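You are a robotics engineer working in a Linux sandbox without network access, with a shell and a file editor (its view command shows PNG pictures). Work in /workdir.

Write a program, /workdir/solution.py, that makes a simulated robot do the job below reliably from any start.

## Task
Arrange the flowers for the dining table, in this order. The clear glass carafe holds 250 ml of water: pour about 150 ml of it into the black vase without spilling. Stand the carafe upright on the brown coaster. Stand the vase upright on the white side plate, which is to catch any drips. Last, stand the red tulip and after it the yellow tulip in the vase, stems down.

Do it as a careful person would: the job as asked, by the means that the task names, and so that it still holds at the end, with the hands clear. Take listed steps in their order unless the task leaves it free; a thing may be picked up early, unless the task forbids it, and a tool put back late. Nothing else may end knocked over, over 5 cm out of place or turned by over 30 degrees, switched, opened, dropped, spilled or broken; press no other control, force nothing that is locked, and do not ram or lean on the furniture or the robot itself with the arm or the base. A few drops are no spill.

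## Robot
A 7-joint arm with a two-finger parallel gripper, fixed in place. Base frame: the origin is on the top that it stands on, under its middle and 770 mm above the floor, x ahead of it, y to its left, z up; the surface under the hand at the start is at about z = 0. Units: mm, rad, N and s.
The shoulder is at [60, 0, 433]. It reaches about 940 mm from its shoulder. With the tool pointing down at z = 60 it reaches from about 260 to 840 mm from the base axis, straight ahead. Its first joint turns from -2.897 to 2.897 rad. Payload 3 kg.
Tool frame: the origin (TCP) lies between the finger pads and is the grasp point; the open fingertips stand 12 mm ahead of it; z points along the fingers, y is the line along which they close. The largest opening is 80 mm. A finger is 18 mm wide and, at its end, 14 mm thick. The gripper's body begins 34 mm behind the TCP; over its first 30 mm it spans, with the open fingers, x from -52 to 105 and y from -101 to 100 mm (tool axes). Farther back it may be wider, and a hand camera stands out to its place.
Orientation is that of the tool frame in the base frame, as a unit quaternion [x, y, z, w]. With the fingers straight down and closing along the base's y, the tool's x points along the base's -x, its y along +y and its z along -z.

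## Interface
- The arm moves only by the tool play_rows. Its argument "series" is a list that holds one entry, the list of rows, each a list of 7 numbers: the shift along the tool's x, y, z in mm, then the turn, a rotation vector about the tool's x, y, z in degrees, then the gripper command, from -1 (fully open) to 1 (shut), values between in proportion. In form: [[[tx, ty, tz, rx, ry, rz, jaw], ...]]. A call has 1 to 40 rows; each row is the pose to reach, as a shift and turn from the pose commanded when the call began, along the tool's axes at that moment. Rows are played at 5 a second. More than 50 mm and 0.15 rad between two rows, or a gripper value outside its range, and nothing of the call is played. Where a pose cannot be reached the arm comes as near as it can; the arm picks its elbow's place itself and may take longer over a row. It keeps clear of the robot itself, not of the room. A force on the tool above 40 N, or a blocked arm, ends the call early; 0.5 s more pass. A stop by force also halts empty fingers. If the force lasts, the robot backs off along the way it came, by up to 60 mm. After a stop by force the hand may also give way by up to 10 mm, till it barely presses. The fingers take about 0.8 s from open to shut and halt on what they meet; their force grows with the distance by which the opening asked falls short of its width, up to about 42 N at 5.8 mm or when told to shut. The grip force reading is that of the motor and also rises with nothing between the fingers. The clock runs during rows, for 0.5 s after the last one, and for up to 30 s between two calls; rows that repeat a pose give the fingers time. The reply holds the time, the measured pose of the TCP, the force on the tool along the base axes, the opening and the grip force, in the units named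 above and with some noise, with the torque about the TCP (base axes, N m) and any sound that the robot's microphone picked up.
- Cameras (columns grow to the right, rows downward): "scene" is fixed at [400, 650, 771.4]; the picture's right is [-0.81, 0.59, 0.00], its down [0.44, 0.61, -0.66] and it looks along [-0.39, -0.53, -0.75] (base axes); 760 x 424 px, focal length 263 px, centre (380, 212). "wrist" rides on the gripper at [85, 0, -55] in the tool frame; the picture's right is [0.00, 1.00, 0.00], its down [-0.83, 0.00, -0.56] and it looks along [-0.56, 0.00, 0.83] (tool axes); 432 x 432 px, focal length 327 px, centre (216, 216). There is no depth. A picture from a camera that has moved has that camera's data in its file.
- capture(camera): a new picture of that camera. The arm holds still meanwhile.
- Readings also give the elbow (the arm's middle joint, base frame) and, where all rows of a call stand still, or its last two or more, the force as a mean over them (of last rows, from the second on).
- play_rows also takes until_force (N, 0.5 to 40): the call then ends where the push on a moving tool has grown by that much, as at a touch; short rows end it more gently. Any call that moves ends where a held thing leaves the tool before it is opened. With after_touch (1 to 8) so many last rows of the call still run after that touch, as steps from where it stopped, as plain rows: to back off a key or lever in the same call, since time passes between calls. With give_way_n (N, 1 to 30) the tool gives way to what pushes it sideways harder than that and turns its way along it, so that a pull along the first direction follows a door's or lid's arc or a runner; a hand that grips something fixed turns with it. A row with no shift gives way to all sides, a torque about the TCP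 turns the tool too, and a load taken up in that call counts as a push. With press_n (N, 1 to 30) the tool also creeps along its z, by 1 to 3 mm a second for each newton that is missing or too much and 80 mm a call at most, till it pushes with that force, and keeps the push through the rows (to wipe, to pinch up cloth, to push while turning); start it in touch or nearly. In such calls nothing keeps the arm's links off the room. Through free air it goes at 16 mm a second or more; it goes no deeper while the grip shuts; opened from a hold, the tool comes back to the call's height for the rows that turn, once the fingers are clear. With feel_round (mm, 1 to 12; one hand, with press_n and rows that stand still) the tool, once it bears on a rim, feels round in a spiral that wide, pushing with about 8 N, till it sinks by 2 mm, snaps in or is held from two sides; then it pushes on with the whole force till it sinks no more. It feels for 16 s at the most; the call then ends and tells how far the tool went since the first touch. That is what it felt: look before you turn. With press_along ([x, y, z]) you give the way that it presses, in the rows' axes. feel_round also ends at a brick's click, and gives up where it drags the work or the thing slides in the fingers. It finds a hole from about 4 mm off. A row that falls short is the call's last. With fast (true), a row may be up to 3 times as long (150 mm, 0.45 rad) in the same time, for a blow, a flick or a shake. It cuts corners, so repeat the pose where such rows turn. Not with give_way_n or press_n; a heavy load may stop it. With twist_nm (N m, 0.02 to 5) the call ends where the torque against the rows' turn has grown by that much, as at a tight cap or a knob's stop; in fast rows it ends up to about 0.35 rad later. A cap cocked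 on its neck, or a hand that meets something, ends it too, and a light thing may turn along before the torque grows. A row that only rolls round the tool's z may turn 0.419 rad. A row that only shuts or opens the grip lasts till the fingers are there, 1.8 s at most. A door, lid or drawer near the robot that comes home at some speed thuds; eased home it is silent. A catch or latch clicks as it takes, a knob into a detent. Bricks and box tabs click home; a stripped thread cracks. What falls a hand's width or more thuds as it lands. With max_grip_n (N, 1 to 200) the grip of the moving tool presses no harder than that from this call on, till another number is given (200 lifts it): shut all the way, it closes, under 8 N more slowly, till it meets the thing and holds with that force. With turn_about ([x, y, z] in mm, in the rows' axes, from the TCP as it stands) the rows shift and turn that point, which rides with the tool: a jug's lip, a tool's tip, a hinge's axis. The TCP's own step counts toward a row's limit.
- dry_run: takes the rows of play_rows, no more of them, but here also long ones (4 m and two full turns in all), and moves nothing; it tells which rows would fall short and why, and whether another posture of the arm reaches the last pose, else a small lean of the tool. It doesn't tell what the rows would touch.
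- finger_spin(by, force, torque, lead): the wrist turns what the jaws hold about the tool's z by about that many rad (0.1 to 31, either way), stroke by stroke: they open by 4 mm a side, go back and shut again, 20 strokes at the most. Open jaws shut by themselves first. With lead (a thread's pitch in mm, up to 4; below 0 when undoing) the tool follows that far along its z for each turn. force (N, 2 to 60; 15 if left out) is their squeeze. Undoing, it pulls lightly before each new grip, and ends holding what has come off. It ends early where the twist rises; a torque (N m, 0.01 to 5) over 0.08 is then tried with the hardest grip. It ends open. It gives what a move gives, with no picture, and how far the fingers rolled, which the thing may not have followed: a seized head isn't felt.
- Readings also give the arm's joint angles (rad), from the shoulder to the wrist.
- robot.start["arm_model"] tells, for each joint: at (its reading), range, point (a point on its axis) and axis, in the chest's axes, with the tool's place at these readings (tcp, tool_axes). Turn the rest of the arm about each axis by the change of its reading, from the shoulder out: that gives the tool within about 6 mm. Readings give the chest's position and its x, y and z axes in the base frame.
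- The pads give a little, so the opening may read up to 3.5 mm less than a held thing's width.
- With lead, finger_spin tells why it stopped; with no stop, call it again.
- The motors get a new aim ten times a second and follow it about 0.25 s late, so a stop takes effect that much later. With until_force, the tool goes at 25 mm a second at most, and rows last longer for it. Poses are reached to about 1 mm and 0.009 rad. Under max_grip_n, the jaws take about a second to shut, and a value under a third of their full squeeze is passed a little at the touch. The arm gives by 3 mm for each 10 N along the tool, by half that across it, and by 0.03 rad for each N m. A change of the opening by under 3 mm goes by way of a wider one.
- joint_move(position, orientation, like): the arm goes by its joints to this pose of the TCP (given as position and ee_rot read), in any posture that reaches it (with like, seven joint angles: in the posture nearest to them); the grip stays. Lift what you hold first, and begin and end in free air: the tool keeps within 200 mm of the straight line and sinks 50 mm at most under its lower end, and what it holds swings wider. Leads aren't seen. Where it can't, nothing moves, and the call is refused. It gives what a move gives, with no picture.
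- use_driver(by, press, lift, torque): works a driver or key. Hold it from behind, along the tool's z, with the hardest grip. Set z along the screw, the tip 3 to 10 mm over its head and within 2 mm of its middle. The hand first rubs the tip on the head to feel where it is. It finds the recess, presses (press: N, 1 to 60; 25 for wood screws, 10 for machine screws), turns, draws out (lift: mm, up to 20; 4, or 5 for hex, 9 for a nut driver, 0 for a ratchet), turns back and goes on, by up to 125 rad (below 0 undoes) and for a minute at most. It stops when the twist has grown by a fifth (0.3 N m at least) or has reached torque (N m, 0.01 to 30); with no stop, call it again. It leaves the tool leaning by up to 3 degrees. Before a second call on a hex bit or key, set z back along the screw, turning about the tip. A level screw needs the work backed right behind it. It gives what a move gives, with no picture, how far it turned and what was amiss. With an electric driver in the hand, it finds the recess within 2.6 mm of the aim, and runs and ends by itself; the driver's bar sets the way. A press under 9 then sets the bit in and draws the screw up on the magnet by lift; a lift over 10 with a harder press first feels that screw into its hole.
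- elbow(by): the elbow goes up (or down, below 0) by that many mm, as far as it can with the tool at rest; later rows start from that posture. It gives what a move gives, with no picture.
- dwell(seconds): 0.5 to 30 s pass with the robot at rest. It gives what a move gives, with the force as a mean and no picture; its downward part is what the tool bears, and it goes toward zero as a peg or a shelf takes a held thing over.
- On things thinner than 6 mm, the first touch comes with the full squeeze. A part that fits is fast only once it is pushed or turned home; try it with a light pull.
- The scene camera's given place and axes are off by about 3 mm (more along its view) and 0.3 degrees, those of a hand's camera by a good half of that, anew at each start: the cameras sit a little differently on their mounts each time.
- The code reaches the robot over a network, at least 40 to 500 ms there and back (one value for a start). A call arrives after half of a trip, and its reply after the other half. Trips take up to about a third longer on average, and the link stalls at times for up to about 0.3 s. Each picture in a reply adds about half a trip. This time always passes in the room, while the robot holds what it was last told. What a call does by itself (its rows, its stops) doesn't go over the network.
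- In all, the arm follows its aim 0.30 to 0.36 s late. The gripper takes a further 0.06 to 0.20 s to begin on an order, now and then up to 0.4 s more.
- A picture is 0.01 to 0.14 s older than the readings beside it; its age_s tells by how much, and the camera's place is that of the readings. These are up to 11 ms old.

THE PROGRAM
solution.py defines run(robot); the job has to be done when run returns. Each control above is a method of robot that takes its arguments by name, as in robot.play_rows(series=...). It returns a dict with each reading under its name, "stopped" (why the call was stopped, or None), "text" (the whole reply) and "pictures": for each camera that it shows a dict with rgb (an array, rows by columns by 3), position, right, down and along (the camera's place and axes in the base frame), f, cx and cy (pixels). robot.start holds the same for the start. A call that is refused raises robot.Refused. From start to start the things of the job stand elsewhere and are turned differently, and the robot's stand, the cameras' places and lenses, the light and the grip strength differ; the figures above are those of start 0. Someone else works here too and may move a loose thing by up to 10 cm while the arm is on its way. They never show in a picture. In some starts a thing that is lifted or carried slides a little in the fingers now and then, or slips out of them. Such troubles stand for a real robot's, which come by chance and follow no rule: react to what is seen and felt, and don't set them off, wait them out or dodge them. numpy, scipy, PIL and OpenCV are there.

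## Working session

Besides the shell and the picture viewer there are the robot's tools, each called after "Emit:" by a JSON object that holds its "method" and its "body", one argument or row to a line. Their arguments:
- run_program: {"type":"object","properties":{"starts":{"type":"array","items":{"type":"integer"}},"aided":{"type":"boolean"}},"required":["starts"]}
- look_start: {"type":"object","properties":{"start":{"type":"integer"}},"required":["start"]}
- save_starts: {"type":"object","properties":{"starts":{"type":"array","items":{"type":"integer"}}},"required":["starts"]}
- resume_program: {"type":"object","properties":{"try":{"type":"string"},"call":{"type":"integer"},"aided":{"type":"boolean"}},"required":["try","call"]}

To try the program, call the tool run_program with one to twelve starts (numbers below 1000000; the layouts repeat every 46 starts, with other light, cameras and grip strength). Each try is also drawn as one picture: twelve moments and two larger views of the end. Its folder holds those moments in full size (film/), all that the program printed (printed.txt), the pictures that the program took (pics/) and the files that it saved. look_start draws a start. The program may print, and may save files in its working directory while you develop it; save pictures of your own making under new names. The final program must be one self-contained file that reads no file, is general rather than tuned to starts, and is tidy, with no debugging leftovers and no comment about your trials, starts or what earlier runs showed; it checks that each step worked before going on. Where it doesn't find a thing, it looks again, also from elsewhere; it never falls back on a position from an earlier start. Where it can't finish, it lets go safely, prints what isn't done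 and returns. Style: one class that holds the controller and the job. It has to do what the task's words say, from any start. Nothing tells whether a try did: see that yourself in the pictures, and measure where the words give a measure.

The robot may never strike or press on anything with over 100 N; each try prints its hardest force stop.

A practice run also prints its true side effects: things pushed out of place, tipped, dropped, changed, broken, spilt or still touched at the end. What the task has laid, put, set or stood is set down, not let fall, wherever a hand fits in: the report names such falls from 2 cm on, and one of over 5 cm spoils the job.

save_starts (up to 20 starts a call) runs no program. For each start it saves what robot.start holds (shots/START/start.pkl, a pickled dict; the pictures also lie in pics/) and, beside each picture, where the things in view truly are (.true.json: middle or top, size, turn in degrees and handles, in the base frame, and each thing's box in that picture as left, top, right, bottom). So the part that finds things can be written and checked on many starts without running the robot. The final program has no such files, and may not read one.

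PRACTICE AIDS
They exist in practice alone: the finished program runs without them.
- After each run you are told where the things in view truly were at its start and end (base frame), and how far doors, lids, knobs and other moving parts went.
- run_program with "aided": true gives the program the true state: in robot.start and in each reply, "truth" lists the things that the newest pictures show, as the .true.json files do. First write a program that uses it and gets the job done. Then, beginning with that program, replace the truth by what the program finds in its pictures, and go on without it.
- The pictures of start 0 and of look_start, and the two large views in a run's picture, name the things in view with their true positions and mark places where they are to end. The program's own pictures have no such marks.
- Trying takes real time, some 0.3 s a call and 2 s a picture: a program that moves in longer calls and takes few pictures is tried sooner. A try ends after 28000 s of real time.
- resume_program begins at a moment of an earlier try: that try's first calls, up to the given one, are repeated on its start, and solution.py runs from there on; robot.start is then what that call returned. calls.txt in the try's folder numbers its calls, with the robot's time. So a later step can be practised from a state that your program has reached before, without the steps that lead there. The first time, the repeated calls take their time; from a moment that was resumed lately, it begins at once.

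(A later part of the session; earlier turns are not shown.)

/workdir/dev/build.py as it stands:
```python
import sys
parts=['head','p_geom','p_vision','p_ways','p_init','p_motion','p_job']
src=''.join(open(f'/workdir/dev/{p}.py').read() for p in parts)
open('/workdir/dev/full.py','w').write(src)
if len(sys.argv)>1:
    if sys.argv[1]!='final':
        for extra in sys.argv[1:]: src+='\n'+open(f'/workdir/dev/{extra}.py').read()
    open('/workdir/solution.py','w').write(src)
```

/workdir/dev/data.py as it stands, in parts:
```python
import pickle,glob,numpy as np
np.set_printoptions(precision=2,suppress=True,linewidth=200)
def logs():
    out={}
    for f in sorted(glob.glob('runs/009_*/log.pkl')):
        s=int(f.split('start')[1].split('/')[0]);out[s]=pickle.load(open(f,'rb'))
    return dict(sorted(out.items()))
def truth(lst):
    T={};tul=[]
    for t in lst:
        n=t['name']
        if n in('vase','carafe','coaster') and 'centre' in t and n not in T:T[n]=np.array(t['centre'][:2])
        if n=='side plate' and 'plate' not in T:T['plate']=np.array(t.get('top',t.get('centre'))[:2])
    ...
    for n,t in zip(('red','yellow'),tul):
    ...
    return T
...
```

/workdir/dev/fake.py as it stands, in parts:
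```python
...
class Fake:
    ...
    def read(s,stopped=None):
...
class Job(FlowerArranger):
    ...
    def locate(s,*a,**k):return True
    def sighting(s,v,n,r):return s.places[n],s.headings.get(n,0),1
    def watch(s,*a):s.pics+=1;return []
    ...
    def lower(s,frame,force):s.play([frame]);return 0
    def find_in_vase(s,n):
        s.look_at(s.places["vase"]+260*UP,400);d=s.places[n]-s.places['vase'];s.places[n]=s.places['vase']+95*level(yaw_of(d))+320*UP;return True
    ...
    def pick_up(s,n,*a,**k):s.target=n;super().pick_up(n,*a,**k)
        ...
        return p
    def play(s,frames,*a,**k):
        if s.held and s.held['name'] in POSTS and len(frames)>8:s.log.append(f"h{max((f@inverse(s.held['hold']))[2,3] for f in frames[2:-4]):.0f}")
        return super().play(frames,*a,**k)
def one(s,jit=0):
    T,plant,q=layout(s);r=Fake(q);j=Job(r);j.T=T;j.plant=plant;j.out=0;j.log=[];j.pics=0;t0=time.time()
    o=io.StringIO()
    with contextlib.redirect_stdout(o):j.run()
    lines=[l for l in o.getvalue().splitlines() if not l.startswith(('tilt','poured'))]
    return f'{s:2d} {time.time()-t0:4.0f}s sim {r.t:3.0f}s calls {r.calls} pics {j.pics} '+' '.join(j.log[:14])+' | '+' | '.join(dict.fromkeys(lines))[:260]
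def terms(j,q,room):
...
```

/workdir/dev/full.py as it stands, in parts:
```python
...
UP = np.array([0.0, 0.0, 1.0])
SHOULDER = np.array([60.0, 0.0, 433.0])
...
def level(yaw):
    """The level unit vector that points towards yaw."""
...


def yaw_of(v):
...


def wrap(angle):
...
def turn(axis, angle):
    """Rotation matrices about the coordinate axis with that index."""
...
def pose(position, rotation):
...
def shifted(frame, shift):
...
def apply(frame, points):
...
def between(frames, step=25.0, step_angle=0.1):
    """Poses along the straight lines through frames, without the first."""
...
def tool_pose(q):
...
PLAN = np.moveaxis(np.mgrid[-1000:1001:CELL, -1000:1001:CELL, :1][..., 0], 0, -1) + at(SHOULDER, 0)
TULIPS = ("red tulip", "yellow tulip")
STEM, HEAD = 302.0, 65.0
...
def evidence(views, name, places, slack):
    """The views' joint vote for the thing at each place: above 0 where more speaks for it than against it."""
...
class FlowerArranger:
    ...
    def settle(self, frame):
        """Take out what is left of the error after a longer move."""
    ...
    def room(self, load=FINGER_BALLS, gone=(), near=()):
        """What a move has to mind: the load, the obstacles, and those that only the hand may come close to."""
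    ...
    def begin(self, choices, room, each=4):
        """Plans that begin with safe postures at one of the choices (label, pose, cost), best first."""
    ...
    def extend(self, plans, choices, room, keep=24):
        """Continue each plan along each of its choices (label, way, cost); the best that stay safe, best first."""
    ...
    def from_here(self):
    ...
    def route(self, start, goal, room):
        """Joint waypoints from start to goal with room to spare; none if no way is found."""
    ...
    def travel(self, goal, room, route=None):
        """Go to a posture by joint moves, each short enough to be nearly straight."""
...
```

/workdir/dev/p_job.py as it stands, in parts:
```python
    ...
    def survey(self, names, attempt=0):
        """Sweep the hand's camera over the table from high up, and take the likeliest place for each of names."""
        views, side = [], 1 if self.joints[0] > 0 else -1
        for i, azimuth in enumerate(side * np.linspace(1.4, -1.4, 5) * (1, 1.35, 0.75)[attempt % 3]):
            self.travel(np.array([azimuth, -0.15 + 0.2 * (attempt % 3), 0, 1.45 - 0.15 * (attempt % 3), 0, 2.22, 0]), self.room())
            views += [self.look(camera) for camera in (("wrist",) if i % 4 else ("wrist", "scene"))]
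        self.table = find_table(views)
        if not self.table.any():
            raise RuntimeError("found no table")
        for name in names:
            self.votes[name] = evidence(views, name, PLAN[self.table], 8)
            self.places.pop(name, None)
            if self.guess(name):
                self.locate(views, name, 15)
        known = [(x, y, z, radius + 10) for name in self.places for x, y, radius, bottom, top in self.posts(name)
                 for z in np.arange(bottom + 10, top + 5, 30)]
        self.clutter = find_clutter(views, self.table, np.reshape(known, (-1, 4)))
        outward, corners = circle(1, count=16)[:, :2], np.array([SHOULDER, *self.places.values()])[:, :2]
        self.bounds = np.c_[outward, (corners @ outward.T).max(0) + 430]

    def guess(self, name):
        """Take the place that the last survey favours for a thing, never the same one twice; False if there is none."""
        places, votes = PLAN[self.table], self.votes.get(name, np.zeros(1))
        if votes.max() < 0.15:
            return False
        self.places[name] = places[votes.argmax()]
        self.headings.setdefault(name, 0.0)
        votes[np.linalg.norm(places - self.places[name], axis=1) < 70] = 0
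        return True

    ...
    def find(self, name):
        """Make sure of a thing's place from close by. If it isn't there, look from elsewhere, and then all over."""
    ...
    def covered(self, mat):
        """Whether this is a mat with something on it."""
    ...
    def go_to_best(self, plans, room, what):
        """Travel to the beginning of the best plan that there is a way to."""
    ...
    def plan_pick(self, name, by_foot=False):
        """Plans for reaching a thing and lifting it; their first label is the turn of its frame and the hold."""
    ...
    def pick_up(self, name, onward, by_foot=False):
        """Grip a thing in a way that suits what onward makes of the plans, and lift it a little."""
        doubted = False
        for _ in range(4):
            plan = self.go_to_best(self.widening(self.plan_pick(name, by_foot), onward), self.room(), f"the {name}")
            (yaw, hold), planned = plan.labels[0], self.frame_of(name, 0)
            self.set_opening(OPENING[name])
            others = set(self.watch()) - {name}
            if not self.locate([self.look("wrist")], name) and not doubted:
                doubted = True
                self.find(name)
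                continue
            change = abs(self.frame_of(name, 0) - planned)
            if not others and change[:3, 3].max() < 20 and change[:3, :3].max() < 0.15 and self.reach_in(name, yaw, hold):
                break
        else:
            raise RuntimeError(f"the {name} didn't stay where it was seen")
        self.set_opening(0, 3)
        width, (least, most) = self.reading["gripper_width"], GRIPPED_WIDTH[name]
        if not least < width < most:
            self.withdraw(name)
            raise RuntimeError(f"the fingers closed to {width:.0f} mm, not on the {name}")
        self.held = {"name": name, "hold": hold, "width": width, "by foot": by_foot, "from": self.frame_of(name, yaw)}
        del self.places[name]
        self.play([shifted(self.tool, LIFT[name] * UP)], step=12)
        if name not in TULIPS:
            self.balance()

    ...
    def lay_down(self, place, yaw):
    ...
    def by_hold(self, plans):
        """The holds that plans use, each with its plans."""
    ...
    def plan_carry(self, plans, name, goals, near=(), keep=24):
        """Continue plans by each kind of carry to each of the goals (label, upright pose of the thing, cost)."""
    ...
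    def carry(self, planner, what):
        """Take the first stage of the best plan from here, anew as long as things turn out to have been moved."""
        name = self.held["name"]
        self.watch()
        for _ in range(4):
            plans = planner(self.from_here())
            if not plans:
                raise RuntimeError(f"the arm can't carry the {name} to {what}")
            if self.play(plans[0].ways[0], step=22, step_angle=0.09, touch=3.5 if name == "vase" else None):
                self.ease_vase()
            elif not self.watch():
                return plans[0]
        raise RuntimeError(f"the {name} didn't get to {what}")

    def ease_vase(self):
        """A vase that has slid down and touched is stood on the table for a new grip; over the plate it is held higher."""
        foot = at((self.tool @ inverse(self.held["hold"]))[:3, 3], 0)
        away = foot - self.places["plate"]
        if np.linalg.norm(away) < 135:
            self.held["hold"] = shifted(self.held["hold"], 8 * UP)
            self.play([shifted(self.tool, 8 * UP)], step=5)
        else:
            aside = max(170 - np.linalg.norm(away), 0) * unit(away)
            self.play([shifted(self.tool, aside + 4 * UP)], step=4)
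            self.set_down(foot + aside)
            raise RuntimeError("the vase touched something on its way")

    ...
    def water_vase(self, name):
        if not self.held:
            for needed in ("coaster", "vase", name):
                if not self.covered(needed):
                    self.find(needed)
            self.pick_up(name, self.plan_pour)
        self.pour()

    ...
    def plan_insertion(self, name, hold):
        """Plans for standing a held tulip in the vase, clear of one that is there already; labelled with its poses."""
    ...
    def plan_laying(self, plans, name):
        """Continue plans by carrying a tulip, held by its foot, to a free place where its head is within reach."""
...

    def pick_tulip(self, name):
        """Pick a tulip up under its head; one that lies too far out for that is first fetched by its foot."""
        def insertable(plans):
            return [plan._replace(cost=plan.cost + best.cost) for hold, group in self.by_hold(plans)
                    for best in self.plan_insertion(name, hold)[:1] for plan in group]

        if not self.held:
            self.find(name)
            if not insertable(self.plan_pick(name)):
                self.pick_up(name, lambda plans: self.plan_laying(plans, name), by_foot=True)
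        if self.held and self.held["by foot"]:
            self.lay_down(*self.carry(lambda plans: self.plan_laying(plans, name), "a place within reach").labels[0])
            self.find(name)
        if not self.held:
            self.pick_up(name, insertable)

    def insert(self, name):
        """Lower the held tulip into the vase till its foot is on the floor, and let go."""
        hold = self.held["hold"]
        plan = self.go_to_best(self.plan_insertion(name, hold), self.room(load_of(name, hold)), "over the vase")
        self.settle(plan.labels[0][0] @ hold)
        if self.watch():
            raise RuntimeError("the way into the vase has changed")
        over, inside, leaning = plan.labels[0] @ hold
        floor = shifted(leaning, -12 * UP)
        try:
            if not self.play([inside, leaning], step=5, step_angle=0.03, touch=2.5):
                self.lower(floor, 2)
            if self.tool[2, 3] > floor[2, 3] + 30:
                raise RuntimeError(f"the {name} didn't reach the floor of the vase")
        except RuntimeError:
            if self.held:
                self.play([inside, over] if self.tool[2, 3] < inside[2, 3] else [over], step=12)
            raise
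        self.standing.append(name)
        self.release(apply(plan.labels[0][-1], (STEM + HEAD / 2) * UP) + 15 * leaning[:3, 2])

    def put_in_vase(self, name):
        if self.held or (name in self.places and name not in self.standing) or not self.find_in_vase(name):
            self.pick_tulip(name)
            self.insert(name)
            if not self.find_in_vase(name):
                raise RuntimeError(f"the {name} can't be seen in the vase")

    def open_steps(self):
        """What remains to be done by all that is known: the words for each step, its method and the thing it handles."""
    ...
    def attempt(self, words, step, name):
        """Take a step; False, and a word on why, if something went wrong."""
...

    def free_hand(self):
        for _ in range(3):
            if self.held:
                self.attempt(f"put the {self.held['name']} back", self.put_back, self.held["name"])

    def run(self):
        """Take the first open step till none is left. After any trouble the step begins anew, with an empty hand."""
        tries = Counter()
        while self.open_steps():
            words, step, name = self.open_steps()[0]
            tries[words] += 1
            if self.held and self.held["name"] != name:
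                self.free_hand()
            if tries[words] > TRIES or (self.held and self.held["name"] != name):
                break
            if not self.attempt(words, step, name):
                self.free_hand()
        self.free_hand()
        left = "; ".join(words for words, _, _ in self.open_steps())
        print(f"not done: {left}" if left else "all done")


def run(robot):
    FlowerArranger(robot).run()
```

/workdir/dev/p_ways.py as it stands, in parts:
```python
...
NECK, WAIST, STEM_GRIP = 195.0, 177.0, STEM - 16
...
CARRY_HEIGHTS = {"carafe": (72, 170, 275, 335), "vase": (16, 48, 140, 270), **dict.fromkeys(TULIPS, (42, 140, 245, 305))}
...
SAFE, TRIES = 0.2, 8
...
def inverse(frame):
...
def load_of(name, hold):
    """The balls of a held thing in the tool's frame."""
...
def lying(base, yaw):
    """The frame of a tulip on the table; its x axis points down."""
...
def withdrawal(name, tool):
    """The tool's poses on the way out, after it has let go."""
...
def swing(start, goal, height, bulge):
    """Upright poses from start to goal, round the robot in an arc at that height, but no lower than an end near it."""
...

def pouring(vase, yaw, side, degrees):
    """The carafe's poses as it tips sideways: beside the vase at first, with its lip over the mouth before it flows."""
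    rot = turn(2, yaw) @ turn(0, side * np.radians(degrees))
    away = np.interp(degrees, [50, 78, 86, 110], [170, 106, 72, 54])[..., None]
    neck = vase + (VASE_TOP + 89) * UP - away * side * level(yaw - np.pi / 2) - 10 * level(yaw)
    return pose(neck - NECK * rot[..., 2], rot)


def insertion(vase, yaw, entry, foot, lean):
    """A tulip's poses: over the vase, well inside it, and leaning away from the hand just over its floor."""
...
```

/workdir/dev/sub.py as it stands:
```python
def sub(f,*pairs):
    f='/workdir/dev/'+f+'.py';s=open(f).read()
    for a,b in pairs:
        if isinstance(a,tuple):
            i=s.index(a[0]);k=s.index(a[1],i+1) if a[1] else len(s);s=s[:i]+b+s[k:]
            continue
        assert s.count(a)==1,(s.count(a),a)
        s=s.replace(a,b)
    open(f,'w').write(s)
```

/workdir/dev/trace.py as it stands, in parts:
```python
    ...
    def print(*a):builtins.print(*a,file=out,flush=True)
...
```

```bash
cd /workdir; for s in 33 35; do f=runs/022_start$s/trace.txt; n=$(grep -n "INJECT drop" $f | head -1| cut -d: -f1); echo == $s; sed -n "$((n-2)),\$p" $f | grep -v "weigh\|survey/travel" | cut -c1-210 | head -36; done
```

```text
== 33
#358 t720 play/play/call2 p[774.7  -4.9  40.7] F[-0.4  0.1 -0.9] M[ 3. -2.  2.] w5.9 g30   tulip2(693,-64,33 t88)
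#359 t723 go_to_best/travel/call2 p[ 766.8 -125.9  334.2] F[ 1.1  0.1 -0.4] M[ 1. -1. -3.] w5.9 g30   tulip2(670,-138,307 t78)
INJECT drop
#360 t725 travel/call2/fumble p[ 766.6 -125.8  334. ] F[ 0.1 -0.  -0.2] M[-3. -2. -2.] w20.0 g0  heard: thud, thud  tulip2(637,-273,9 t92)
#361 t727 travel/call2/fumble p[ 766.6 -125.8  333.9] F[-0.1 -0.2  0. ] M[-2.  1.  0.] w0.0 g23   tulip2(637,-273,8 t92)
#362 t729 go_to_best/travel/call2 p[ 572.3 -235.4  449.9] F[-0.9 -0.9 -0.6] M[3. 1. 6.] w0.0 g24  
#363 t731 withdraw/set_opening/call2 p[ 572.9 -235.   449.1] F[ 0.2 -0.  -0. ] M[0. 1. 1.] w39.8 g0  
#364 t734 play/play/call2 p[ 583.1 -134.7  529.3] F[-0.2  0.   0.5] M[ 0. -1.  1.] w39.8 g0  
trying to stand the yellow tulip in the vase: the yellow tulip slipped out of the fingers
#365 t736 go_to_best/travel/call2 p[ 364.9 -277.7  571.7] F[-0.4 -0.6 -0.8] M[0. 0. 3.] w39.8 g0  
#366 PIC82 wrist put_in_vase/find_in_vase/look_at side plate(318,-283,6 t0)
  LOC vase [ 316.  -279.3    6. ] 0 v0.62 
#367 PIC83 scene attempt/put_in_vase/find_in_vase
#368 t739 go_to_best/travel/call2 p[ 265.7 -325.1  566.9] F[ 0.   0.  -0.1] M[-1. -2. -1.] w39.8 g0  
#369 PIC84 wrist put_in_vase/find_in_vase/look_at
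#370 t741 go_to_best/travel/call2 p[ 416.7 -330.9  551.7] F[ 0.3 -0.2  0.7] M[3. 0. 0.] w39.8 g0  
#371 PIC85 wrist put_in_vase/find_in_vase/look_at
#374 PIC86 wrist pick_tulip/find/survey
#375 PIC87 scene pick_tulip/find/survey
#377 PIC88 wrist pick_tulip/find/survey
#379 PIC89 wrist pick_tulip/find/survey
#381 PIC90 wrist pick_tulip/find/survey
#383 PIC91 wrist pick_tulip/find/survey
#384 PIC92 scene pick_tulip/find/survey
#386 PIC93 wrist pick_tulip/find/survey
#387 PIC94 scene pick_tulip/find/survey
#391 PIC95 wrist pick_tulip/find/survey
#393 PIC96 wrist pick_tulip/find/survey
#395 PIC97 wrist pick_tulip/find/survey
#397 PIC98 wrist pick_tulip/find/survey
#398 PIC99 scene pick_tulip/find/survey
#400 PIC100 wrist pick_tulip/find/survey
#401 PIC101 scene pick_tulip/find/survey
#403 PIC102 wrist pick_tulip/find/survey
#405 PIC103 wrist pick_tulip/find/survey
#407 PIC104 wrist pick_tulip/find/survey
== 35
#283 t549 play/play/call2 p[497.7 403.1  40.3] F[0.  0.6 0.5] M[-1.  1. -4.] w5.6 g36   tulip2(560,320,33 t88)
#284 t551 go_to_best/travel/call2 p[782.7  86.  476.3] F[-0.5 -0.6  0. ] M[-3. -1.  1.] w5.6 g36   tulip2(788,-15,455 t81)
INJECT drop
#285 t552 travel/call2/fumble p[782.4  87.7 474.3] F[-0.2  0.2 -0.2] M[-2. -1.  0.] w19.8 g0  heard: thud  tulip2(1014,115,-129 t147)
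#286 t554 travel/call2/fumble p[782.4  87.8 474.8] F[ 0.   0.  -0.1] M[ 0. -2.  2.] w0.0 g28  heard: thud, thud, thud  tulip2(1353,-14,-761 t88)
#287 t557 go_to_best/travel/call2 p[ 553.2 -314.1  887.1] F[-0.9 -0.3  0.2] M[-4.  1. -3.] w0.0 g28  
#288 t560 withdraw/set_opening/call2 p[ 551.8 -314.9  887.2] F[ 0.1  0.1 -0.1] M[1. 1. 1.] w40.2 g0  
#289 t563 play/play/call2 p[ 459.4 -332.9  982.3] F[0.9 0.1 0.2] M[0. 2. 4.] w40.2 g0  
trying to stand the yellow tulip in the vase: the yellow tulip slipped out of the fingers
#290 t565 go_to_best/travel/call2 p[ 626.8 -291.2  574.4] F[-0.7  0.3 -0.1] M[-1. -2.  1.] w40.2 g0  
#291 PIC58 wrist put_in_vase/find_in_vase/look_at
  LOC vase [ 630.1 -285.3    6. ] 0 v0.48 
#292 PIC59 scene attempt/put_in_vase/find_in_vase
  LOC carafe [ 354.3 -340.3    6. ] 0 v0.14 
#293 t567 go_to_best/travel/call2 p[ 567.  -412.4  540.3] F[ 0.4  0.1 -0.5] M[-1. -3.  2.] w40.2 g0  
#294 PIC60 wrist put_in_vase/find_in_vase/look_at
#295 t570 go_to_best/travel/call2 p[ 593.3 -393.1  523.3] F[-0.1  0.   0.4] M[-3.  1.  0.] w40.2 g0  
#296 t572 go_to_best/travel/call2 p[ 620.4 -374.   519.7] F[ 0.3 -0.7  0.2] M[1. 1. 2.] w40.2 g0  
#297 t575 go_to_best/travel/call2 p[ 652.5 -351.2  534.7] F[-0.7 -0.1 -0.1] M[0. 3. 0.] w40.2 g0  
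#298 t577 go_to_best/travel/call2 p[ 691.1 -316.2  567.2] F[-0.4 -0.5  0.7] M[7. 3. 2.] w40.2 g0  
#299 PIC61 wrist put_in_vase/find_in_vase/look_at
#303 PIC62 wrist pick_tulip/find/survey
#304 PIC63 scene pick_tulip/find/survey
#306 PIC64 wrist pick_tulip/find/survey
#308 PIC65 wrist pick_tulip/find/survey
#310 PIC66 wrist pick_tulip/find/survey
#312 PIC67 wrist pick_tulip/find/survey
#313 PIC68 scene pick_tulip/find/survey
#315 PIC69 wrist pick_tulip/find/survey
#316 PIC70 scene pick_tulip/find/survey
trying to stand the yellow tulip in the vase: joint_move was refused: it found no way there; nothing moved
#317 t598 go_to_best/travel/call2 p[234.5 433.2 767. ] F[ 0.   0.1 -0.2] M[1. 0. 0.] w40.2 g0  
#318 t600 go_to_best/travel/call2 p[466.6 212.6 884.4] F[-0.6  0.5  0. ] M[ 3. -1.  1.] w40.2 g0  
#319 t603 go_to_best/travel/call2 p[632.5  34.8 736.6] F[ 0.4 -0.6 -0.7] M[ 0.  0. -5.] w40.2 g0  
#320 t604 go_to_best/travel/call2 p[ 661.  -223.2  567.1] F[ 0.2 -0.2 -0.1] M[ 2. -2.  2.] w40.2 g0  
#321 PIC71 wrist put_in_vase/find_in_vase/look_at
```

View /workdir/runs/022_start33/film.png

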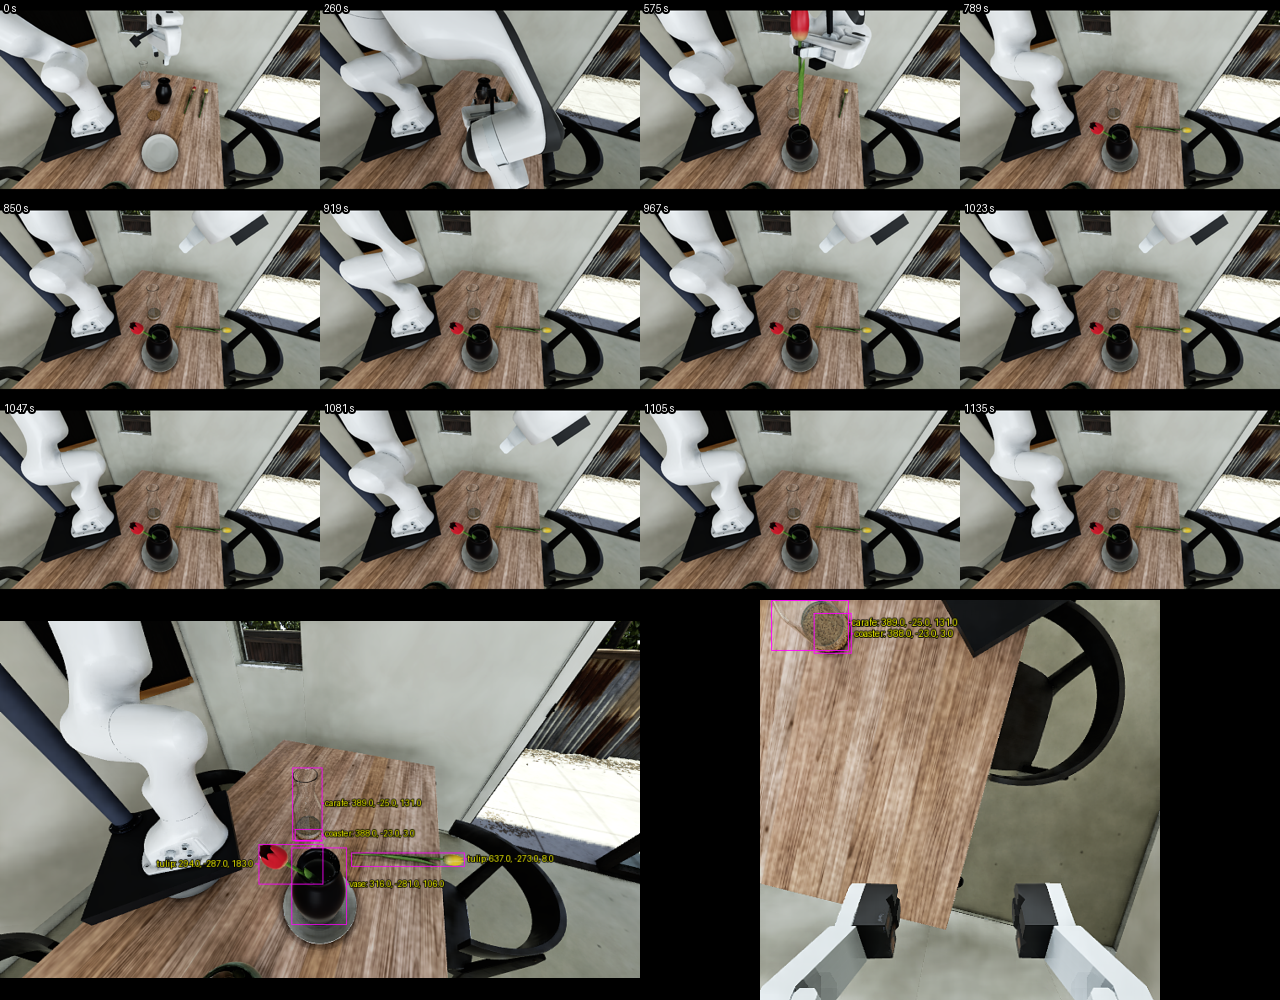

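```bash
cd /workdir/dev && cat > /tmp/ed.py <<'EOF'
from sub import sub
sub('p_ways',("def pouring(",'''def raising(start, shift, yaw):
    """A tulip's poses from lying to upright and facing yaw, with its foot low all the way; the grip goes by shift."""
    share = np.linspace(0, 1, 21)[1:, None]
    spin = Rotation.from_matrix(start[:3, :3].T @ turn(2, yaw)).as_rotvec()
    rots = start[:3, :3] @ Rotation.from_rotvec(share * spin).as_matrix()
    feet = apply(start, STEM_GRIP * UP) + share * shift - STEM_GRIP * rots[..., 2]
    return pose(feet * [1, 1, 0] + np.interp(share, [0, 0.2], [start[2, 3], 60]) * UP, rots)


def pouring('''))
sub('p_job',
("""            self.votes[name] = evidence(views, name, PLAN[self.table], 8)
""","""            area = ndimage.binary_dilation(self.table, iterations=18) if attempt and name in TULIPS else self.table
            self.votes[name] = np.zeros(area.shape)
            self.votes[name][area] = evidence(views, name, PLAN[area], 8)
"""),
(("        places, votes = PLAN[self.table], self.votes.get","    def sighting"),'''        votes = self.votes.get(name, np.zeros(1))
        if votes.max() < 0.15:
            return False
        self.places[name] = PLAN[np.unravel_index(votes.argmax(), votes.shape)]
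        self.headings.setdefault(name, 0.0)
        votes[np.linalg.norm(PLAN - self.places[name], axis=2) < 70] = 0
        return True

'''),
("    def find_in_vase(",'''    def check_unmoved(self, but=None):
        """Break the step off if anything has been moved, so that it is looked at from close by before it counts."""
        if set(self.watch()) - {but}:
            raise RuntimeError("things aren't where they were")

    def find_in_vase('''),
("            others = set(self.watch()) - {name}\n","            self.check_unmoved(but=name)\n"),
("if not others and change[:3, 3]","if change[:3, 3]"),
(('        """Take the first stage of the best plan from here','    def ease_vase'),'''        """Take the first stage of the best plan from here. The vase goes slowly, and stops at a touch."""
        name = self.held["name"]
        self.check_unmoved()
        for _ in range(3):
            plans = planner(self.from_here())
            if not plans:
                break
            if not self.play(plans[0].ways[0], step=22, step_angle=0.09, touch=3.5 if name == "vase" else None):
                self.check_unmoved()
                return plans[0]
            self.ease_vase()
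        raise RuntimeError(f"the arm can't carry the {name} to {what}")

'''),
("""        if self.watch():
            raise RuntimeError("the way into the vase has changed")
""","""        self.check_unmoved()
"""),
("    def pick_tulip(",'''    def plan_raising(self, plans, name):
        """Continue plans by turning a tulip upright where it lay, so that it hangs by its head from then on."""
        found, heading = [], self.headings[name]
        for hold, group in self.by_hold(plans):
            def choices(plan):
                start = tool_pose(plan.end) @ inverse(hold)
                outward = level(yaw_of(apply(start, STEM_GRIP * UP) - SHOULDER))
                for shift in (0 * UP, -140 * level(heading), 100 * outward):
                    for twist in (0, 0.8, -0.8, 1.6, -1.6):
                        yield None, raising(start, shift, heading + twist) @ hold, 0.1 * abs(twist) + 0.1 * (shift @ outward > 0)

            found += self.extend(group, choices, self.room(load_of(name, hold), [name], TULIPS))
        return sorted(found, key=lambda plan: plan.cost)

    def pick_tulip('''),
(("        def insertable(plans):","    def insert("),'''        def insertable(plans):
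            plans = self.plan_raising(plans, name) + [plan._replace(cost=plan.cost + 1.5) for plan in plans]
            return [plan._replace(cost=plan.cost + best.cost) for hold, group in self.by_hold(plans)
                    for best in self.plan_insertion(name, hold)[:1] for plan in group]

        self.find(name)
        if not insertable(self.plan_pick(name)):
            self.pick_up(name, lambda plans: self.plan_laying(plans, name), by_foot=True)
            self.lay_down(*self.carry(lambda plans: self.plan_laying(plans, name), "a place within reach").labels[0])
            self.find(name)
        self.pick_up(name, insertable)
        for plan in self.plan_raising(self.from_here(), name)[:1]:
            self.play(plan.ways[0], step=30, step_angle=0.12)

'''),
("""        if self.held or (name in self.places and name not in self.standing) or not self.find_in_vase(name):
""","""        if (name in self.places and name not in self.standing) or not self.find_in_vase(name):
"""),
("""        if not self.held:
            for needed in ("coaster", "vase", name):
                if not self.covered(needed):
                    self.find(needed)
            self.pick_up(name, self.plan_pour)
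""","""        for needed in ("coaster", "vase", name):
            if not self.covered(needed):
                self.find(needed)
        self.pick_up(name, self.plan_pour)
"""),
(("    def free_hand(","def run(robot)"),'''    def free_hand(self):
        """Put back what is held; False if that can't be done."""
        for _ in range(3):
            if self.held:
                self.attempt(f"put the {self.held['name']} back", self.put_back, self.held["name"])
        return not self.held

    def run(self):
        """Take the first open step till none is left. After any trouble the step begins anew, with an empty hand."""
        tries = Counter()
        while self.open_steps():
            words, step, name = self.open_steps()[0]
            tries[words] += 1
            if tries[words] > TRIES or not (self.attempt(words, step, name) or self.free_hand()):
                break
        self.free_hand()
        left = "; ".join(words for words, _, _ in self.open_steps())
        print(f"not done: {left}" if left else "all done")


'''),
)
sub('fake',("    def play(s,frames,*a,**k):","""    def travel(s,goal,room,route=None):
        if s.held and s.held['name'] in TULIPS:
            w=[s.joints]+(route or s.route(s.joints,goal,room));q=np.concatenate([np.linspace(a,b,20) for a,b in zip(w,w[1:])]);F=tool_pose(q)@inverse(s.held['hold'])
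            s.log.append(f"[tilt {np.degrees(np.arccos(np.clip(F[0,2,2],-1,1))):.0f}/{np.degrees(np.arccos(F[:,2,2].min())):.0f} out {-F[:,2,0].min():.1f} len {np.linalg.norm(np.diff(w,axis=0),axis=1).sum():.1f}]")
        return super().travel(goal,room,route)
    def play(s,frames,*a,**k):"""),("s.log[:14]","[x for x in s.log if x[0]!='h']"))
EOF
python3 -c "import sys;sys.path.insert(0,'.');exec(open('/tmp/ed.py').read())"
cd .. && python3 dev/build.py && timeout 575 python3 dev/fake.py | cut -c1-8,37-220
```

```text
 0   23sara 0.26 h173 h221 h93 vase 1.41 h31 red 0.78 the 0.18 yell 1.04 the 0.60 | all done
 1   17sara 0.24 h93 h173 h221 vase 0.29 h31 red 0.63 the 0.14 yell 0.98 the 0.52 | all done
 2   18sara 0.54 h93 h173 h221 h93 vase 0.16 h31 red 0.46 the 0.07 yell 0.78 the 0.48 | all done
 3   18sara 0.27 h93 h173 h221 h93 vase 0.13 h31 red 1.68 the 0.13 yell 0.75 the 0.47 | all done
 4   33scara 0.29 h93 h173 h221 h93 vase 1.25 h31 red 0.68 red 0.70 the 0.12 yell 0.96 yell 0.97 the 0.63 | all done
 5   17scara 0.28 h93 h173 h221 h93 vase 0.47 h31 red 0.59 the 0.13 yell 1.10 the 0.49 | all done
 6   15sara 0.61 h275 h173 h221 vase 0.17 h31 red 0.45 the 0.08 yell 0.80 the 0.47 | all done
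 7   29scara 0.35 h173 h221 h93 vase 0.26 h31 red 0.83 the 0.37 yell 0.69 yell 0.97 the 0.49 | all done
 8   25scara 0.38 h93 h173 h221 vase 2.03 h140 red 0.60 the 0.14 yell 0.98 the 0.52 | all done
 9   22sara 0.27 h93 h173 h221 h93 vase 0.26 h31 red 0.64 the 0.14 yell 0.99 the 0.50 | all done
10   18sara 0.25 h93 h173 h221 h93 vase 0.48 h31 red 0.59 the 0.14 yell 0.98 the 0.50 | all done
11   20scara 0.24 h93 h173 h221 h93 vase 0.13 h31 red 0.88 the 0.12 yell 0.95 yell 0.92 the 0.45 | all done
12   19sara 0.24 h93 h173 h221 vase 0.37 h31 red 1.33 the 0.16 yell 2.18 the 0.59 | all done
13   19sara 0.33 h173 h221 h93 vase 0.24 h31 red 0.60 the 0.14 yell 0.99 the 0.51 | all done
14   32scara 0.80 h93 h173 h221 h93 vase 1.45 h31 red 0.78 the 0.18 yell 1.08 the 0.59 | all done
15   18scara 0.35 h93 h173 h221 h93 vase 0.46 h31 red 0.74 the 0.19 yell 0.79 yell 0.92 the 0.53 | all done
16   18scara 0.49 h93 h173 h221 h93 vase 0.28 h31 red 0.92 the 0.36 yell 0.80 yell 0.95 the 0.49 | all done
17   19sara 0.30 h173 h221 h93 vase 0.40 h31 red 0.61 the 0.17 yell 0.97 the 0.49 | all done
18   27scara 0.34 h173 h221 h93 vase 0.36 h31 red 1.46 the 0.36 yell 0.80 yell 0.95 the 0.55 | all done
19   18sara 0.23 h173 h221 h93 vase 0.39 h31 red 0.59 the 0.14 yell 0.98 the 0.50 | all done
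20   19sara 0.24 h93 h173 h221 h93 vase 0.10 h31 red 0.63 the 0.11 yell 0.94 the 0.49 | all done
21   19sara 0.27 h93 h173 h221 vase 0.11 h31 red 0.64 the 0.13 yell 0.96 the 0.49 | all done
22   19sara 0.24 h173 h221 h93 vase 0.11 h31 red 0.65 the 0.14 yell 0.96 the 0.50 | all done
23   17scara 0.25 h173 h221 h93 vase 0.31 h31 red 0.73 the 0.12 yell 0.69 yell 0.93 the 0.53 | all done
24   26sara 0.28 h93 h173 h221 h93 vase 0.50 h31 red 0.60 the 0.15 yell 0.97 the 0.52 | all done
25   18sara 0.35 h93 h173 h221 h93 vase 0.15 h31 red 0.47 the 0.09 yell 0.77 the 0.45 | all done
26   18sara 0.24 h173 h221 h93 vase 0.36 h31 red 0.61 the 0.14 yell 0.96 the 0.50 | all done
27   18scara 0.27 h93 h173 h221 h93 vase 0.54 h31 red 0.64 the 0.16 yell 0.79 yell 0.97 the 0.51 | all done
28   19scara 0.27 h93 h173 h221 h93 vase 0.33 h31 red 0.83 the 0.37 yell 0.80 yell 0.95 the 0.48 | all done
29   18scara 0.37 h173 h221 h93 vase 0.41 h31 red 0.73 the 0.12 yell 0.69 yell 0.93 the 0.53 | all done
30   15sara 0.30 h173 h221 h93 vase 0.06 h31 red 0.46 the 0.08 yell 0.74 the 0.43 | all done
31   24sara 0.27 h93 h173 h221 h93 vase 0.67 h31 red 0.60 the 0.13 yell 1.09 the 0.61 | all done
32   16sara 0.24 h173 h221 h93 vase 0.28 h31 red 1.30 the 0.16 yell 2.24 the 0.64 | all done
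33   25scara 0.41 h93 h173 h221 h93 vase 0.66 h48 red 0.69 the 0.16 yell 0.69 yell 0.92 the 0.54 | all done
34   16sara 0.26 h173 h221 h93 vase 0.21 h31 red 0.65 the 0.14 yell 0.99 the 0.51 | all done
35   16sara 0.42 h93 h173 h221 h93 vase 0.11 h31 red 0.41 the 0.08 yell 0.88 the 0.59 | all doneTraceback (most recent call last):
  File "<string>", line 1, in <module>
    import sys;sys.path.insert(0,'.');exec(open('/tmp/ed.py').read())
                                      ~~~~^^^^^^^^^^^^^^^^^^^^^^^^^^^
  File "<string>", line 118, in <module>
  File "/workdir/dev/sub.py", line 7, in sub
    assert s.count(a)==1,(s.count(a),a)
           ^^^^^^^^^^^^^
AssertionError: (0, 's.log[:14]')
```

```bash
cd /workdir && python3 - <<'EOF'
s=open('dev/fake.py').read()
s=s.replace("    def play(s,frames,*a,**k):","""    def travel(s,goal,room,route=None):
        if s.held and s.held['name'] in TULIPS:
            w=[s.joints]+(route or s.route(s.joints,goal,room));q=np.concatenate([np.linspace(a,b,20) for a,b in zip(w,w[1:])]);F=tool_pose(q)@inverse(s.held['hold'])
            s.log.append(f"[{np.degrees(np.arccos(np.clip(F[0,2,2],-1,1))):.0f}/{np.degrees(np.arccos(F[:,2,2].min())):.0f} out{-F[:,2,0].min():.1f} L{np.linalg.norm(np.diff(w,axis=0),axis=1).sum():.1f}]")
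        return super().travel(goal,room,route)
    def play(s,frames,*a,**k):""")
import re
print(re.findall(r"' '.join\(j.log.*?\)",s))
s=s.replace("j.log[:14]","[x for x in j.log if x[0]=='[']")
open('dev/fake.py','w').write(s)
EOF
timeout 575 python3 dev/fake.py | cut -c1-8,36-220
```

```text
["' '.join(j.log[:14])"]
 0   22s[0/70 out0.9 L3.7] [0/57 out0.6 L4.3] | all done
 1   16s[0/47 out0.1 L2.2] [0/60 out0.8 L3.3] | all done
 2   17s[0/4 out0.0 L1.4] [0/44 out0.1 L2.6] | all done
 3   17s[88/88 out1.0 L3.0] [0/33 out0.3 L2.1] | all done
 4   29s [0/9 out0.0 L2.0] [0/68 out0.8 L4.6] | all done
 5   17s [0/23 out0.1 L2.3] [0/61 out0.7 L3.0] | all done
 6   15s[0/8 out0.1 L1.2] [0/35 out0.1 L2.1] | all done
 7   25s [0/28 out0.2 L2.5] [0/5 out0.0 L2.2] | all done
 8   23s [0/21 out0.0 L2.2] [0/40 out0.4 L3.2] | all done
 9   18s[0/31 out0.0 L2.2] [0/35 out0.4 L3.1] | all done
10   16s[0/32 out0.0 L2.3] [0/31 out0.4 L3.1] | all done
11   18s [0/33 out0.2 L2.0] [0/5 out-0.0 L1.6] | all done
12   16s[0/30 out0.5 L2.9] [88/109 out1.0 L5.1] | all done
13   15s[0/32 out0.0 L2.5] [0/36 out0.4 L3.2] | all done
14   28s [0/39 out0.0 L4.1] [0/68 out0.9 L4.9] | all done
15   15s [0/47 out0.2 L2.9] [0/48 out0.4 L3.3] | all done
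16   14s [0/25 out0.0 L2.3] [0/25 out0.3 L2.5] | all done
17   16s[0/36 out0.1 L3.1] [0/13 out0.0 L2.7] | all done
18   24s [0/38 out0.4 L2.4] [0/33 out0.2 L3.4] | all done
19   15s[0/32 out0.0 L2.4] [0/36 out0.5 L3.2] | all done
20   17s[0/31 out0.0 L1.8] [0/18 out0.2 L2.6] | all done
21   17s[0/29 out0.0 L1.8] [0/27 out0.0 L2.5] | all done
22   15s[0/30 out0.0 L2.2] [0/35 out0.4 L3.1] | all done
23   15s [0/31 out0.1 L2.0] [0/55 out0.6 L3.5] | all done
24   24s[0/24 out0.4 L2.5] [0/29 out0.4 L3.4] | all done
25   16s[0/25 out0.0 L1.6] [0/35 out0.2 L2.1] | all done
26   16s[0/31 out0.0 L2.2] [0/36 out0.4 L3.0] | all done
27   16s [0/19 out0.0 L2.7] [0/25 out0.1 L2.8] | all done
28   17s [0/23 out0.1 L2.5] [0/5 out0.0 L1.9] | all done
29   17s [0/32 out0.2 L2.0] [0/54 out0.6 L3.4] | all done
30   13s[0/12 out0.0 L1.4] [0/4 out0.0 L2.2] | all done
31   24s[0/23 out0.3 L2.2] [0/84 out0.9 L6.1] | all done
32   16s[0/5 out0.0 L2.7] [88/94 out1.0 L5.8] | all done
33   23s [0/27 out0.2 L2.9] [0/53 out0.5 L3.4] | all done
34   16s[0/34 out0.0 L2.4] [0/38 out0.5 L3.3] | all done
35   15s[0/15 out0.0 L1.4] [0/35 out0.1 L1.9] | all done
```

```bash
cd /workdir/dev && cp p_job.py p_job_v22.py && cp p_ways.py p_ways_v22.py && cat > /tmp/ed.py <<'EOF'
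from sub import sub
sub('p_ways',
(("def carries(","def swing("),'''def carries(name, lowest):
    """The kinds of carry, none under lowest: height of the foot, outward bulge of the arc, and what speaks against it."""
    costs = (0, 0.4, 1.6, 1.8) if name == "vase" else (0, 0.15, 0.25, 0.3)
    heights = sorted({max(height, lowest) for height in CARRY_HEIGHTS[name]})
    return [(height, bulge, cost + abs(bulge) / 3000) for height, cost in zip(heights, costs)
            for bulge in ((0, 70, -70, 140, -140) if height < 20 else (0, 130, -130, 260))]


'''))
sub('p_job',
(("    def plan_carry(","            def choices(plan):"),'''    def plan_carry(self, plans, name, goals, near=(), keep=24, lowest=0, lying_flat=False):
        """Continue plans by each kind of carry to each of the goals (label, upright pose of the thing, cost)."""
        found = []
        for hold, group in self.by_hold(plans):
            flat = lying(np.zeros(3), 0.0) @ hold if lying_flat else hold

'''),
("in carries(name):","in carries(name, lowest):"),
("sorted(goals, key=lambda goal: goal[2])[:20])","sorted(goals, key=lambda goal: goal[2])[:20], lying_flat=True)"),
(("    def plan_insertion(","    def plan_laying("),'''    def insertions(self):
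        """The ways into the vase, clear of a tulip that is there already: the poses, and what speaks against them."""
        vase = self.places["vase"]
        for yaw in np.arange(0, 2 * np.pi, np.pi / 12):
            entry, foot, lean, cost = np.zeros(3), -28 * level(yaw), 0.28, 0
            for other in self.standing:
                taken = yaw_of(self.places[other] - vase)
                apart = wrap(yaw - taken)
                foot, lean = 15 * level(taken + np.copysign(np.pi / 2, apart)) - 8 * level(taken), 0.08
                entry, cost = 0.6 * foot, 0.25 * abs(abs(apart) - 0.9)
            yield np.array(insertion(vase, yaw, entry, foot, lean)), cost

    def plan_lowering(self, plans, name, hold, near=()):
        """Continue plans that end at the vase, labelled with a way into it, by that way and by the hand's way back."""
        def way(plan):
            frames = list(plan.labels[-1] @ hold)
            return [(None, between([tool_pose(plan.end)] + frames + withdrawal(name, shifted(frames[-1], -12 * UP))), 0)]

        return self.extend(plans, way, self.room(SHUT_FINGERS, [name], near))

    def plan_insertion(self, name, hold):
        """Plans that begin with a tulip over the vase; only if there is no other may the hand brush the first one."""
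        choices = [(frames, frames[0] @ hold, cost) for frames, cost in self.insertions()]
        plans = []
        for near in ((), self.standing):
            plans = plans or self.plan_lowering(self.begin(choices, self.room(SHUT_FINGERS, [name], near)), name, hold, near)
        return plans

    def plan_bringing(self, plans, name):
        """Continue plans by carrying an upright tulip to the vase and lowering it in."""
        goals = [(frames, shifted(frames[0], -130 * frames[0][:3, 0]), cost) for frames, cost in self.insertions()]
        plans = self.plan_carry(plans, name, goals, keep=60, lowest=goals[0][1][2, 3])
        plans = [plan for hold, group in self.by_hold(plans) for plan in self.plan_lowering(group, name, hold)]
        return sorted(plans, key=lambda plan: plan.cost)

'''),
(("        def insertable(plans):","        self.check_unmoved()\n        over, inside"),'''        def insertable(plans):
            return [plan._replace(cost=plan.cost + best.cost) for hold, group in self.by_hold(plans)
                    for best in self.plan_insertion(name, hold)[:1] for plan in group]

        def onward(plans):
            raised = self.plan_raising(plans, name)
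            return self.plan_bringing(raised[:24], name) + insertable(
                [plan._replace(cost=plan.cost + more) for some, more in ((raised, 0.8), (plans, 2)) for plan in some])

        self.find(name)
        if not insertable(self.plan_pick(name)):
            self.pick_up(name, lambda plans: self.plan_laying(plans, name), by_foot=True)
            self.lay_down(*self.carry(lambda plans: self.plan_laying(plans, name), "a place within reach").labels[0])
            self.find(name)
        self.pick_up(name, onward)

    def bring_tulip(self, name):
        """Bring the held tulip over the vase, upright for as much of the way as the arm allows; its way in."""
        hold, raised = self.held["hold"], self.plan_raising(self.from_here(), name)
        brought = self.plan_bringing(raised, name)
        for way in brought[0].ways[:2] if brought else raised[0].ways if raised else []:
            self.play(way, step=30, step_angle=0.11)
        plan = brought[0] if brought else self.go_to_best(self.plan_insertion(name, hold), self.room(load_of(name, hold)), "the vase")
        self.settle(plan.labels[-2][0] @ hold)
        return plan.labels[-2]

    def insert(self, name):
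        """Lower the held tulip into the vase till its foot is on the floor, and let go."""
        frames = self.bring_tulip(name)
'''),
("over, inside, leaning = plan.labels[0] @ hold",'over, inside, leaning = frames @ self.held["hold"]'),
("apply(plan.labels[0][-1], (STEM","apply(frames[-1], (STEM"),
)
sub('p_geom',("# The robot's own stand","SHUT_FINGERS = np.array([(0, 0, -8, 22)], float)\n# The robot's own stand"))
sub('fake',("    def travel(s,goal","""    def plan_bringing(s,plans,name):
        r=super().plan_bringing(plans,name)
        if s.held:s.log.append(f"[chain {r[0].cost:.2f}]" if r else '[none]')
        return r
    def travel(s,goal"""))
EOF
python3 -c "import sys;sys.path.insert(0,'.');exec(open('/tmp/ed.py').read())"
cd .. && python3 dev/build.py && (timeout 1500 python3 dev/fake.py > dev/fake.out 2>&1; cut -c1-8,36-220 dev/fake.out)
```

```text
 0   29s[chain 0.55] [chain 0.90] | all done
 1   24s[chain 0.61] [chain 0.87] | all done
 2   25s[chain 0.35] [chain 0.76] | all done
 3   22s[none] [88/88 out1.0 L3.0] [chain 0.71] | all done
 4   41s [chain 0.54] [chain 1.13] | all done
 5   27s[chain 0.60] [chain 0.91] | all done
 6   21s[chain 0.39] [chain 0.85] | all done
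 7   33s [chain 0.55] [chain 0.88] | all done
 8   34s[chain 0.61] [chain 0.91] | all done
 9   28s[chain 0.62] [chain 0.91] | all done
10   28s[chain 0.56] [chain 1.02] | all done
11   25s [chain 0.53] [chain 0.79] | all done
12   19s[chain 1.22] [none] [88/104 out1.0 L5.4] | all done
13   28s[chain 0.57] [chain 0.94] | all done
14   37s[chain 0.55] [chain 0.90] | all done
15   24s [chain 0.83] [chain 1.17] | all done
16   23s [chain 0.53] [chain 0.91] | all done
17   25s[chain 0.61] [chain 0.78] | all done
18   34s [chain 0.87] [chain 0.88] | all done
19   29s[chain 0.61] [chain 0.78] | all done
20   28s[chain 0.48] [chain 0.90] | all done
21   28s[chain 0.61] [chain 1.31] | all done
22   27s[chain 0.63] [chain 0.78] | all done
23   22s [chain 0.54] [chain 0.88] | all done
24   34s[chain 0.60] [chain 0.78] | all done
25   25s[chain 0.36] [chain 0.85] | all done
26   25s[chain 0.51] [chain 0.93] | all done
27   23s [chain 0.70] [chain 1.19] | all done
28   24s [chain 0.63] [chain 1.08] | all done
29   23s [chain 0.54] [chain 0.91] | all done
30   22s[chain 0.33] [chain 0.85] | all done
31   35s[chain 0.59] [chain 0.79] | all done
32   19s[chain 1.18] [none] [88/115 out1.0 L5.4] | all done
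33   33s [none] [0/27 out0.2 L2.9] [none] [0/53 out0.5 L3.4] | all done
34   28s[chain 0.52] [chain 0.93] | all done
35   26s[chain 0.35] [chain 0.84] | all done
```

```bash
cd /workdir && python3 dev/build.py trace && grep -n "def pick_tulip" -A62 dev/p_job.py
```

```text
510:    def pick_tulip(self, name):
511-        """Pick a tulip up under its head; one that lies too far out for that is first fetched by its foot."""
512-        def insertable(plans):
513-            return [plan._replace(cost=plan.cost + best.cost) for hold, group in self.by_hold(plans)
514-                    for best in self.plan_insertion(name, hold)[:1] for plan in group]
515-
516-        def onward(plans):
517-            raised = self.plan_raising(plans, name)
518-            return self.plan_bringing(raised[:24], name) + insertable(
519-                [plan._replace(cost=plan.cost + more) for some, more in ((raised, 0.8), (plans, 2)) for plan in some])
520-
521-        self.find(name)
522-        if not insertable(self.plan_pick(name)):
523-            self.pick_up(name, lambda plans: self.plan_laying(plans, name), by_foot=True)
524-            self.lay_down(*self.carry(lambda plans: self.plan_laying(plans, name), "a place within reach").labels[0])
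525-            self.find(name)
526-        self.pick_up(name, onward)
527-
528-    def bring_tulip(self, name):
529-        """Bring the held tulip over the vase, upright for as much of the way as the arm allows; its way in."""
530-        hold, raised = self.held["hold"], self.plan_raising(self.from_here(), name)
531-        brought = self.plan_bringing(raised, name)
532-        for way in brought[0].ways[:2] if brought else raised[0].ways if raised else []:
533-            self.play(way, step=30, step_angle=0.11)
534-        plan = brought[0] if brought else self.go_to_best(self.plan_insertion(name, hold), self.room(load_of(name, hold)), "the vase")
535-        self.settle(plan.labels[-2][0] @ hold)
536-        return plan.labels[-2]
537-
538-    def insert(self, name):
539-        """Lower the held tulip into the vase till its foot is on the floor, and let go."""
540-        frames = self.bring_tulip(name)
541-        self.check_unmoved()
542-        over, inside, leaning = frames @ self.held["hold"]
543-        floor = shifted(leaning, -12 * UP)
544-        try:
545-            if not self.play([inside, leaning], step=5, step_angle=0.03, touch=2.5):
546-                self.lower(floor, 2)
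547-            if self.tool[2, 3] > floor[2, 3] + 30:
548-                raise RuntimeError(f"the {name} didn't reach the floor of the vase")
549-        except RuntimeError:
550-            if self.held:
551-                self.play([inside, over] if self.tool[2, 3] < inside[2, 3] else [over], step=12)
552-            raise
553-        self.standing.append(name)
554-        self.release(apply(frames[-1], (STEM + HEAD / 2) * UP) + 15 * leaning[:3, 2])
555-
556-    def put_in_vase(self, name):
557-        if (name in self.places and name not in self.standing) or not self.find_in_vase(name):
558-            self.pick_tulip(name)
559-            self.insert(name)
560-            if not self.find_in_vase(name):
561-                raise RuntimeError(f"the {name} can't be seen in the vase")
562-
563-    def open_steps(self):
564-        """What remains to be done by all that is known: the words for each step, its method and the thing it handles."""
565-        steps = []
566-        if self.poured < POUR_ML - 20:
567-            steps.append((f"pour {POUR_ML:.0f} ml of water into the vase", self.water_vase, "carafe"))
568-        steps += [(f"stand the {name} on the {mat}", self.move_to_mat, name)
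569-                  for name, mat in MATS.items() if name not in self.placed]
570-        return steps + [(f"stand the {name} in the vase", self.put_in_vase, name)
571-                        for name in TULIPS if name not in self.standing]
572-
```

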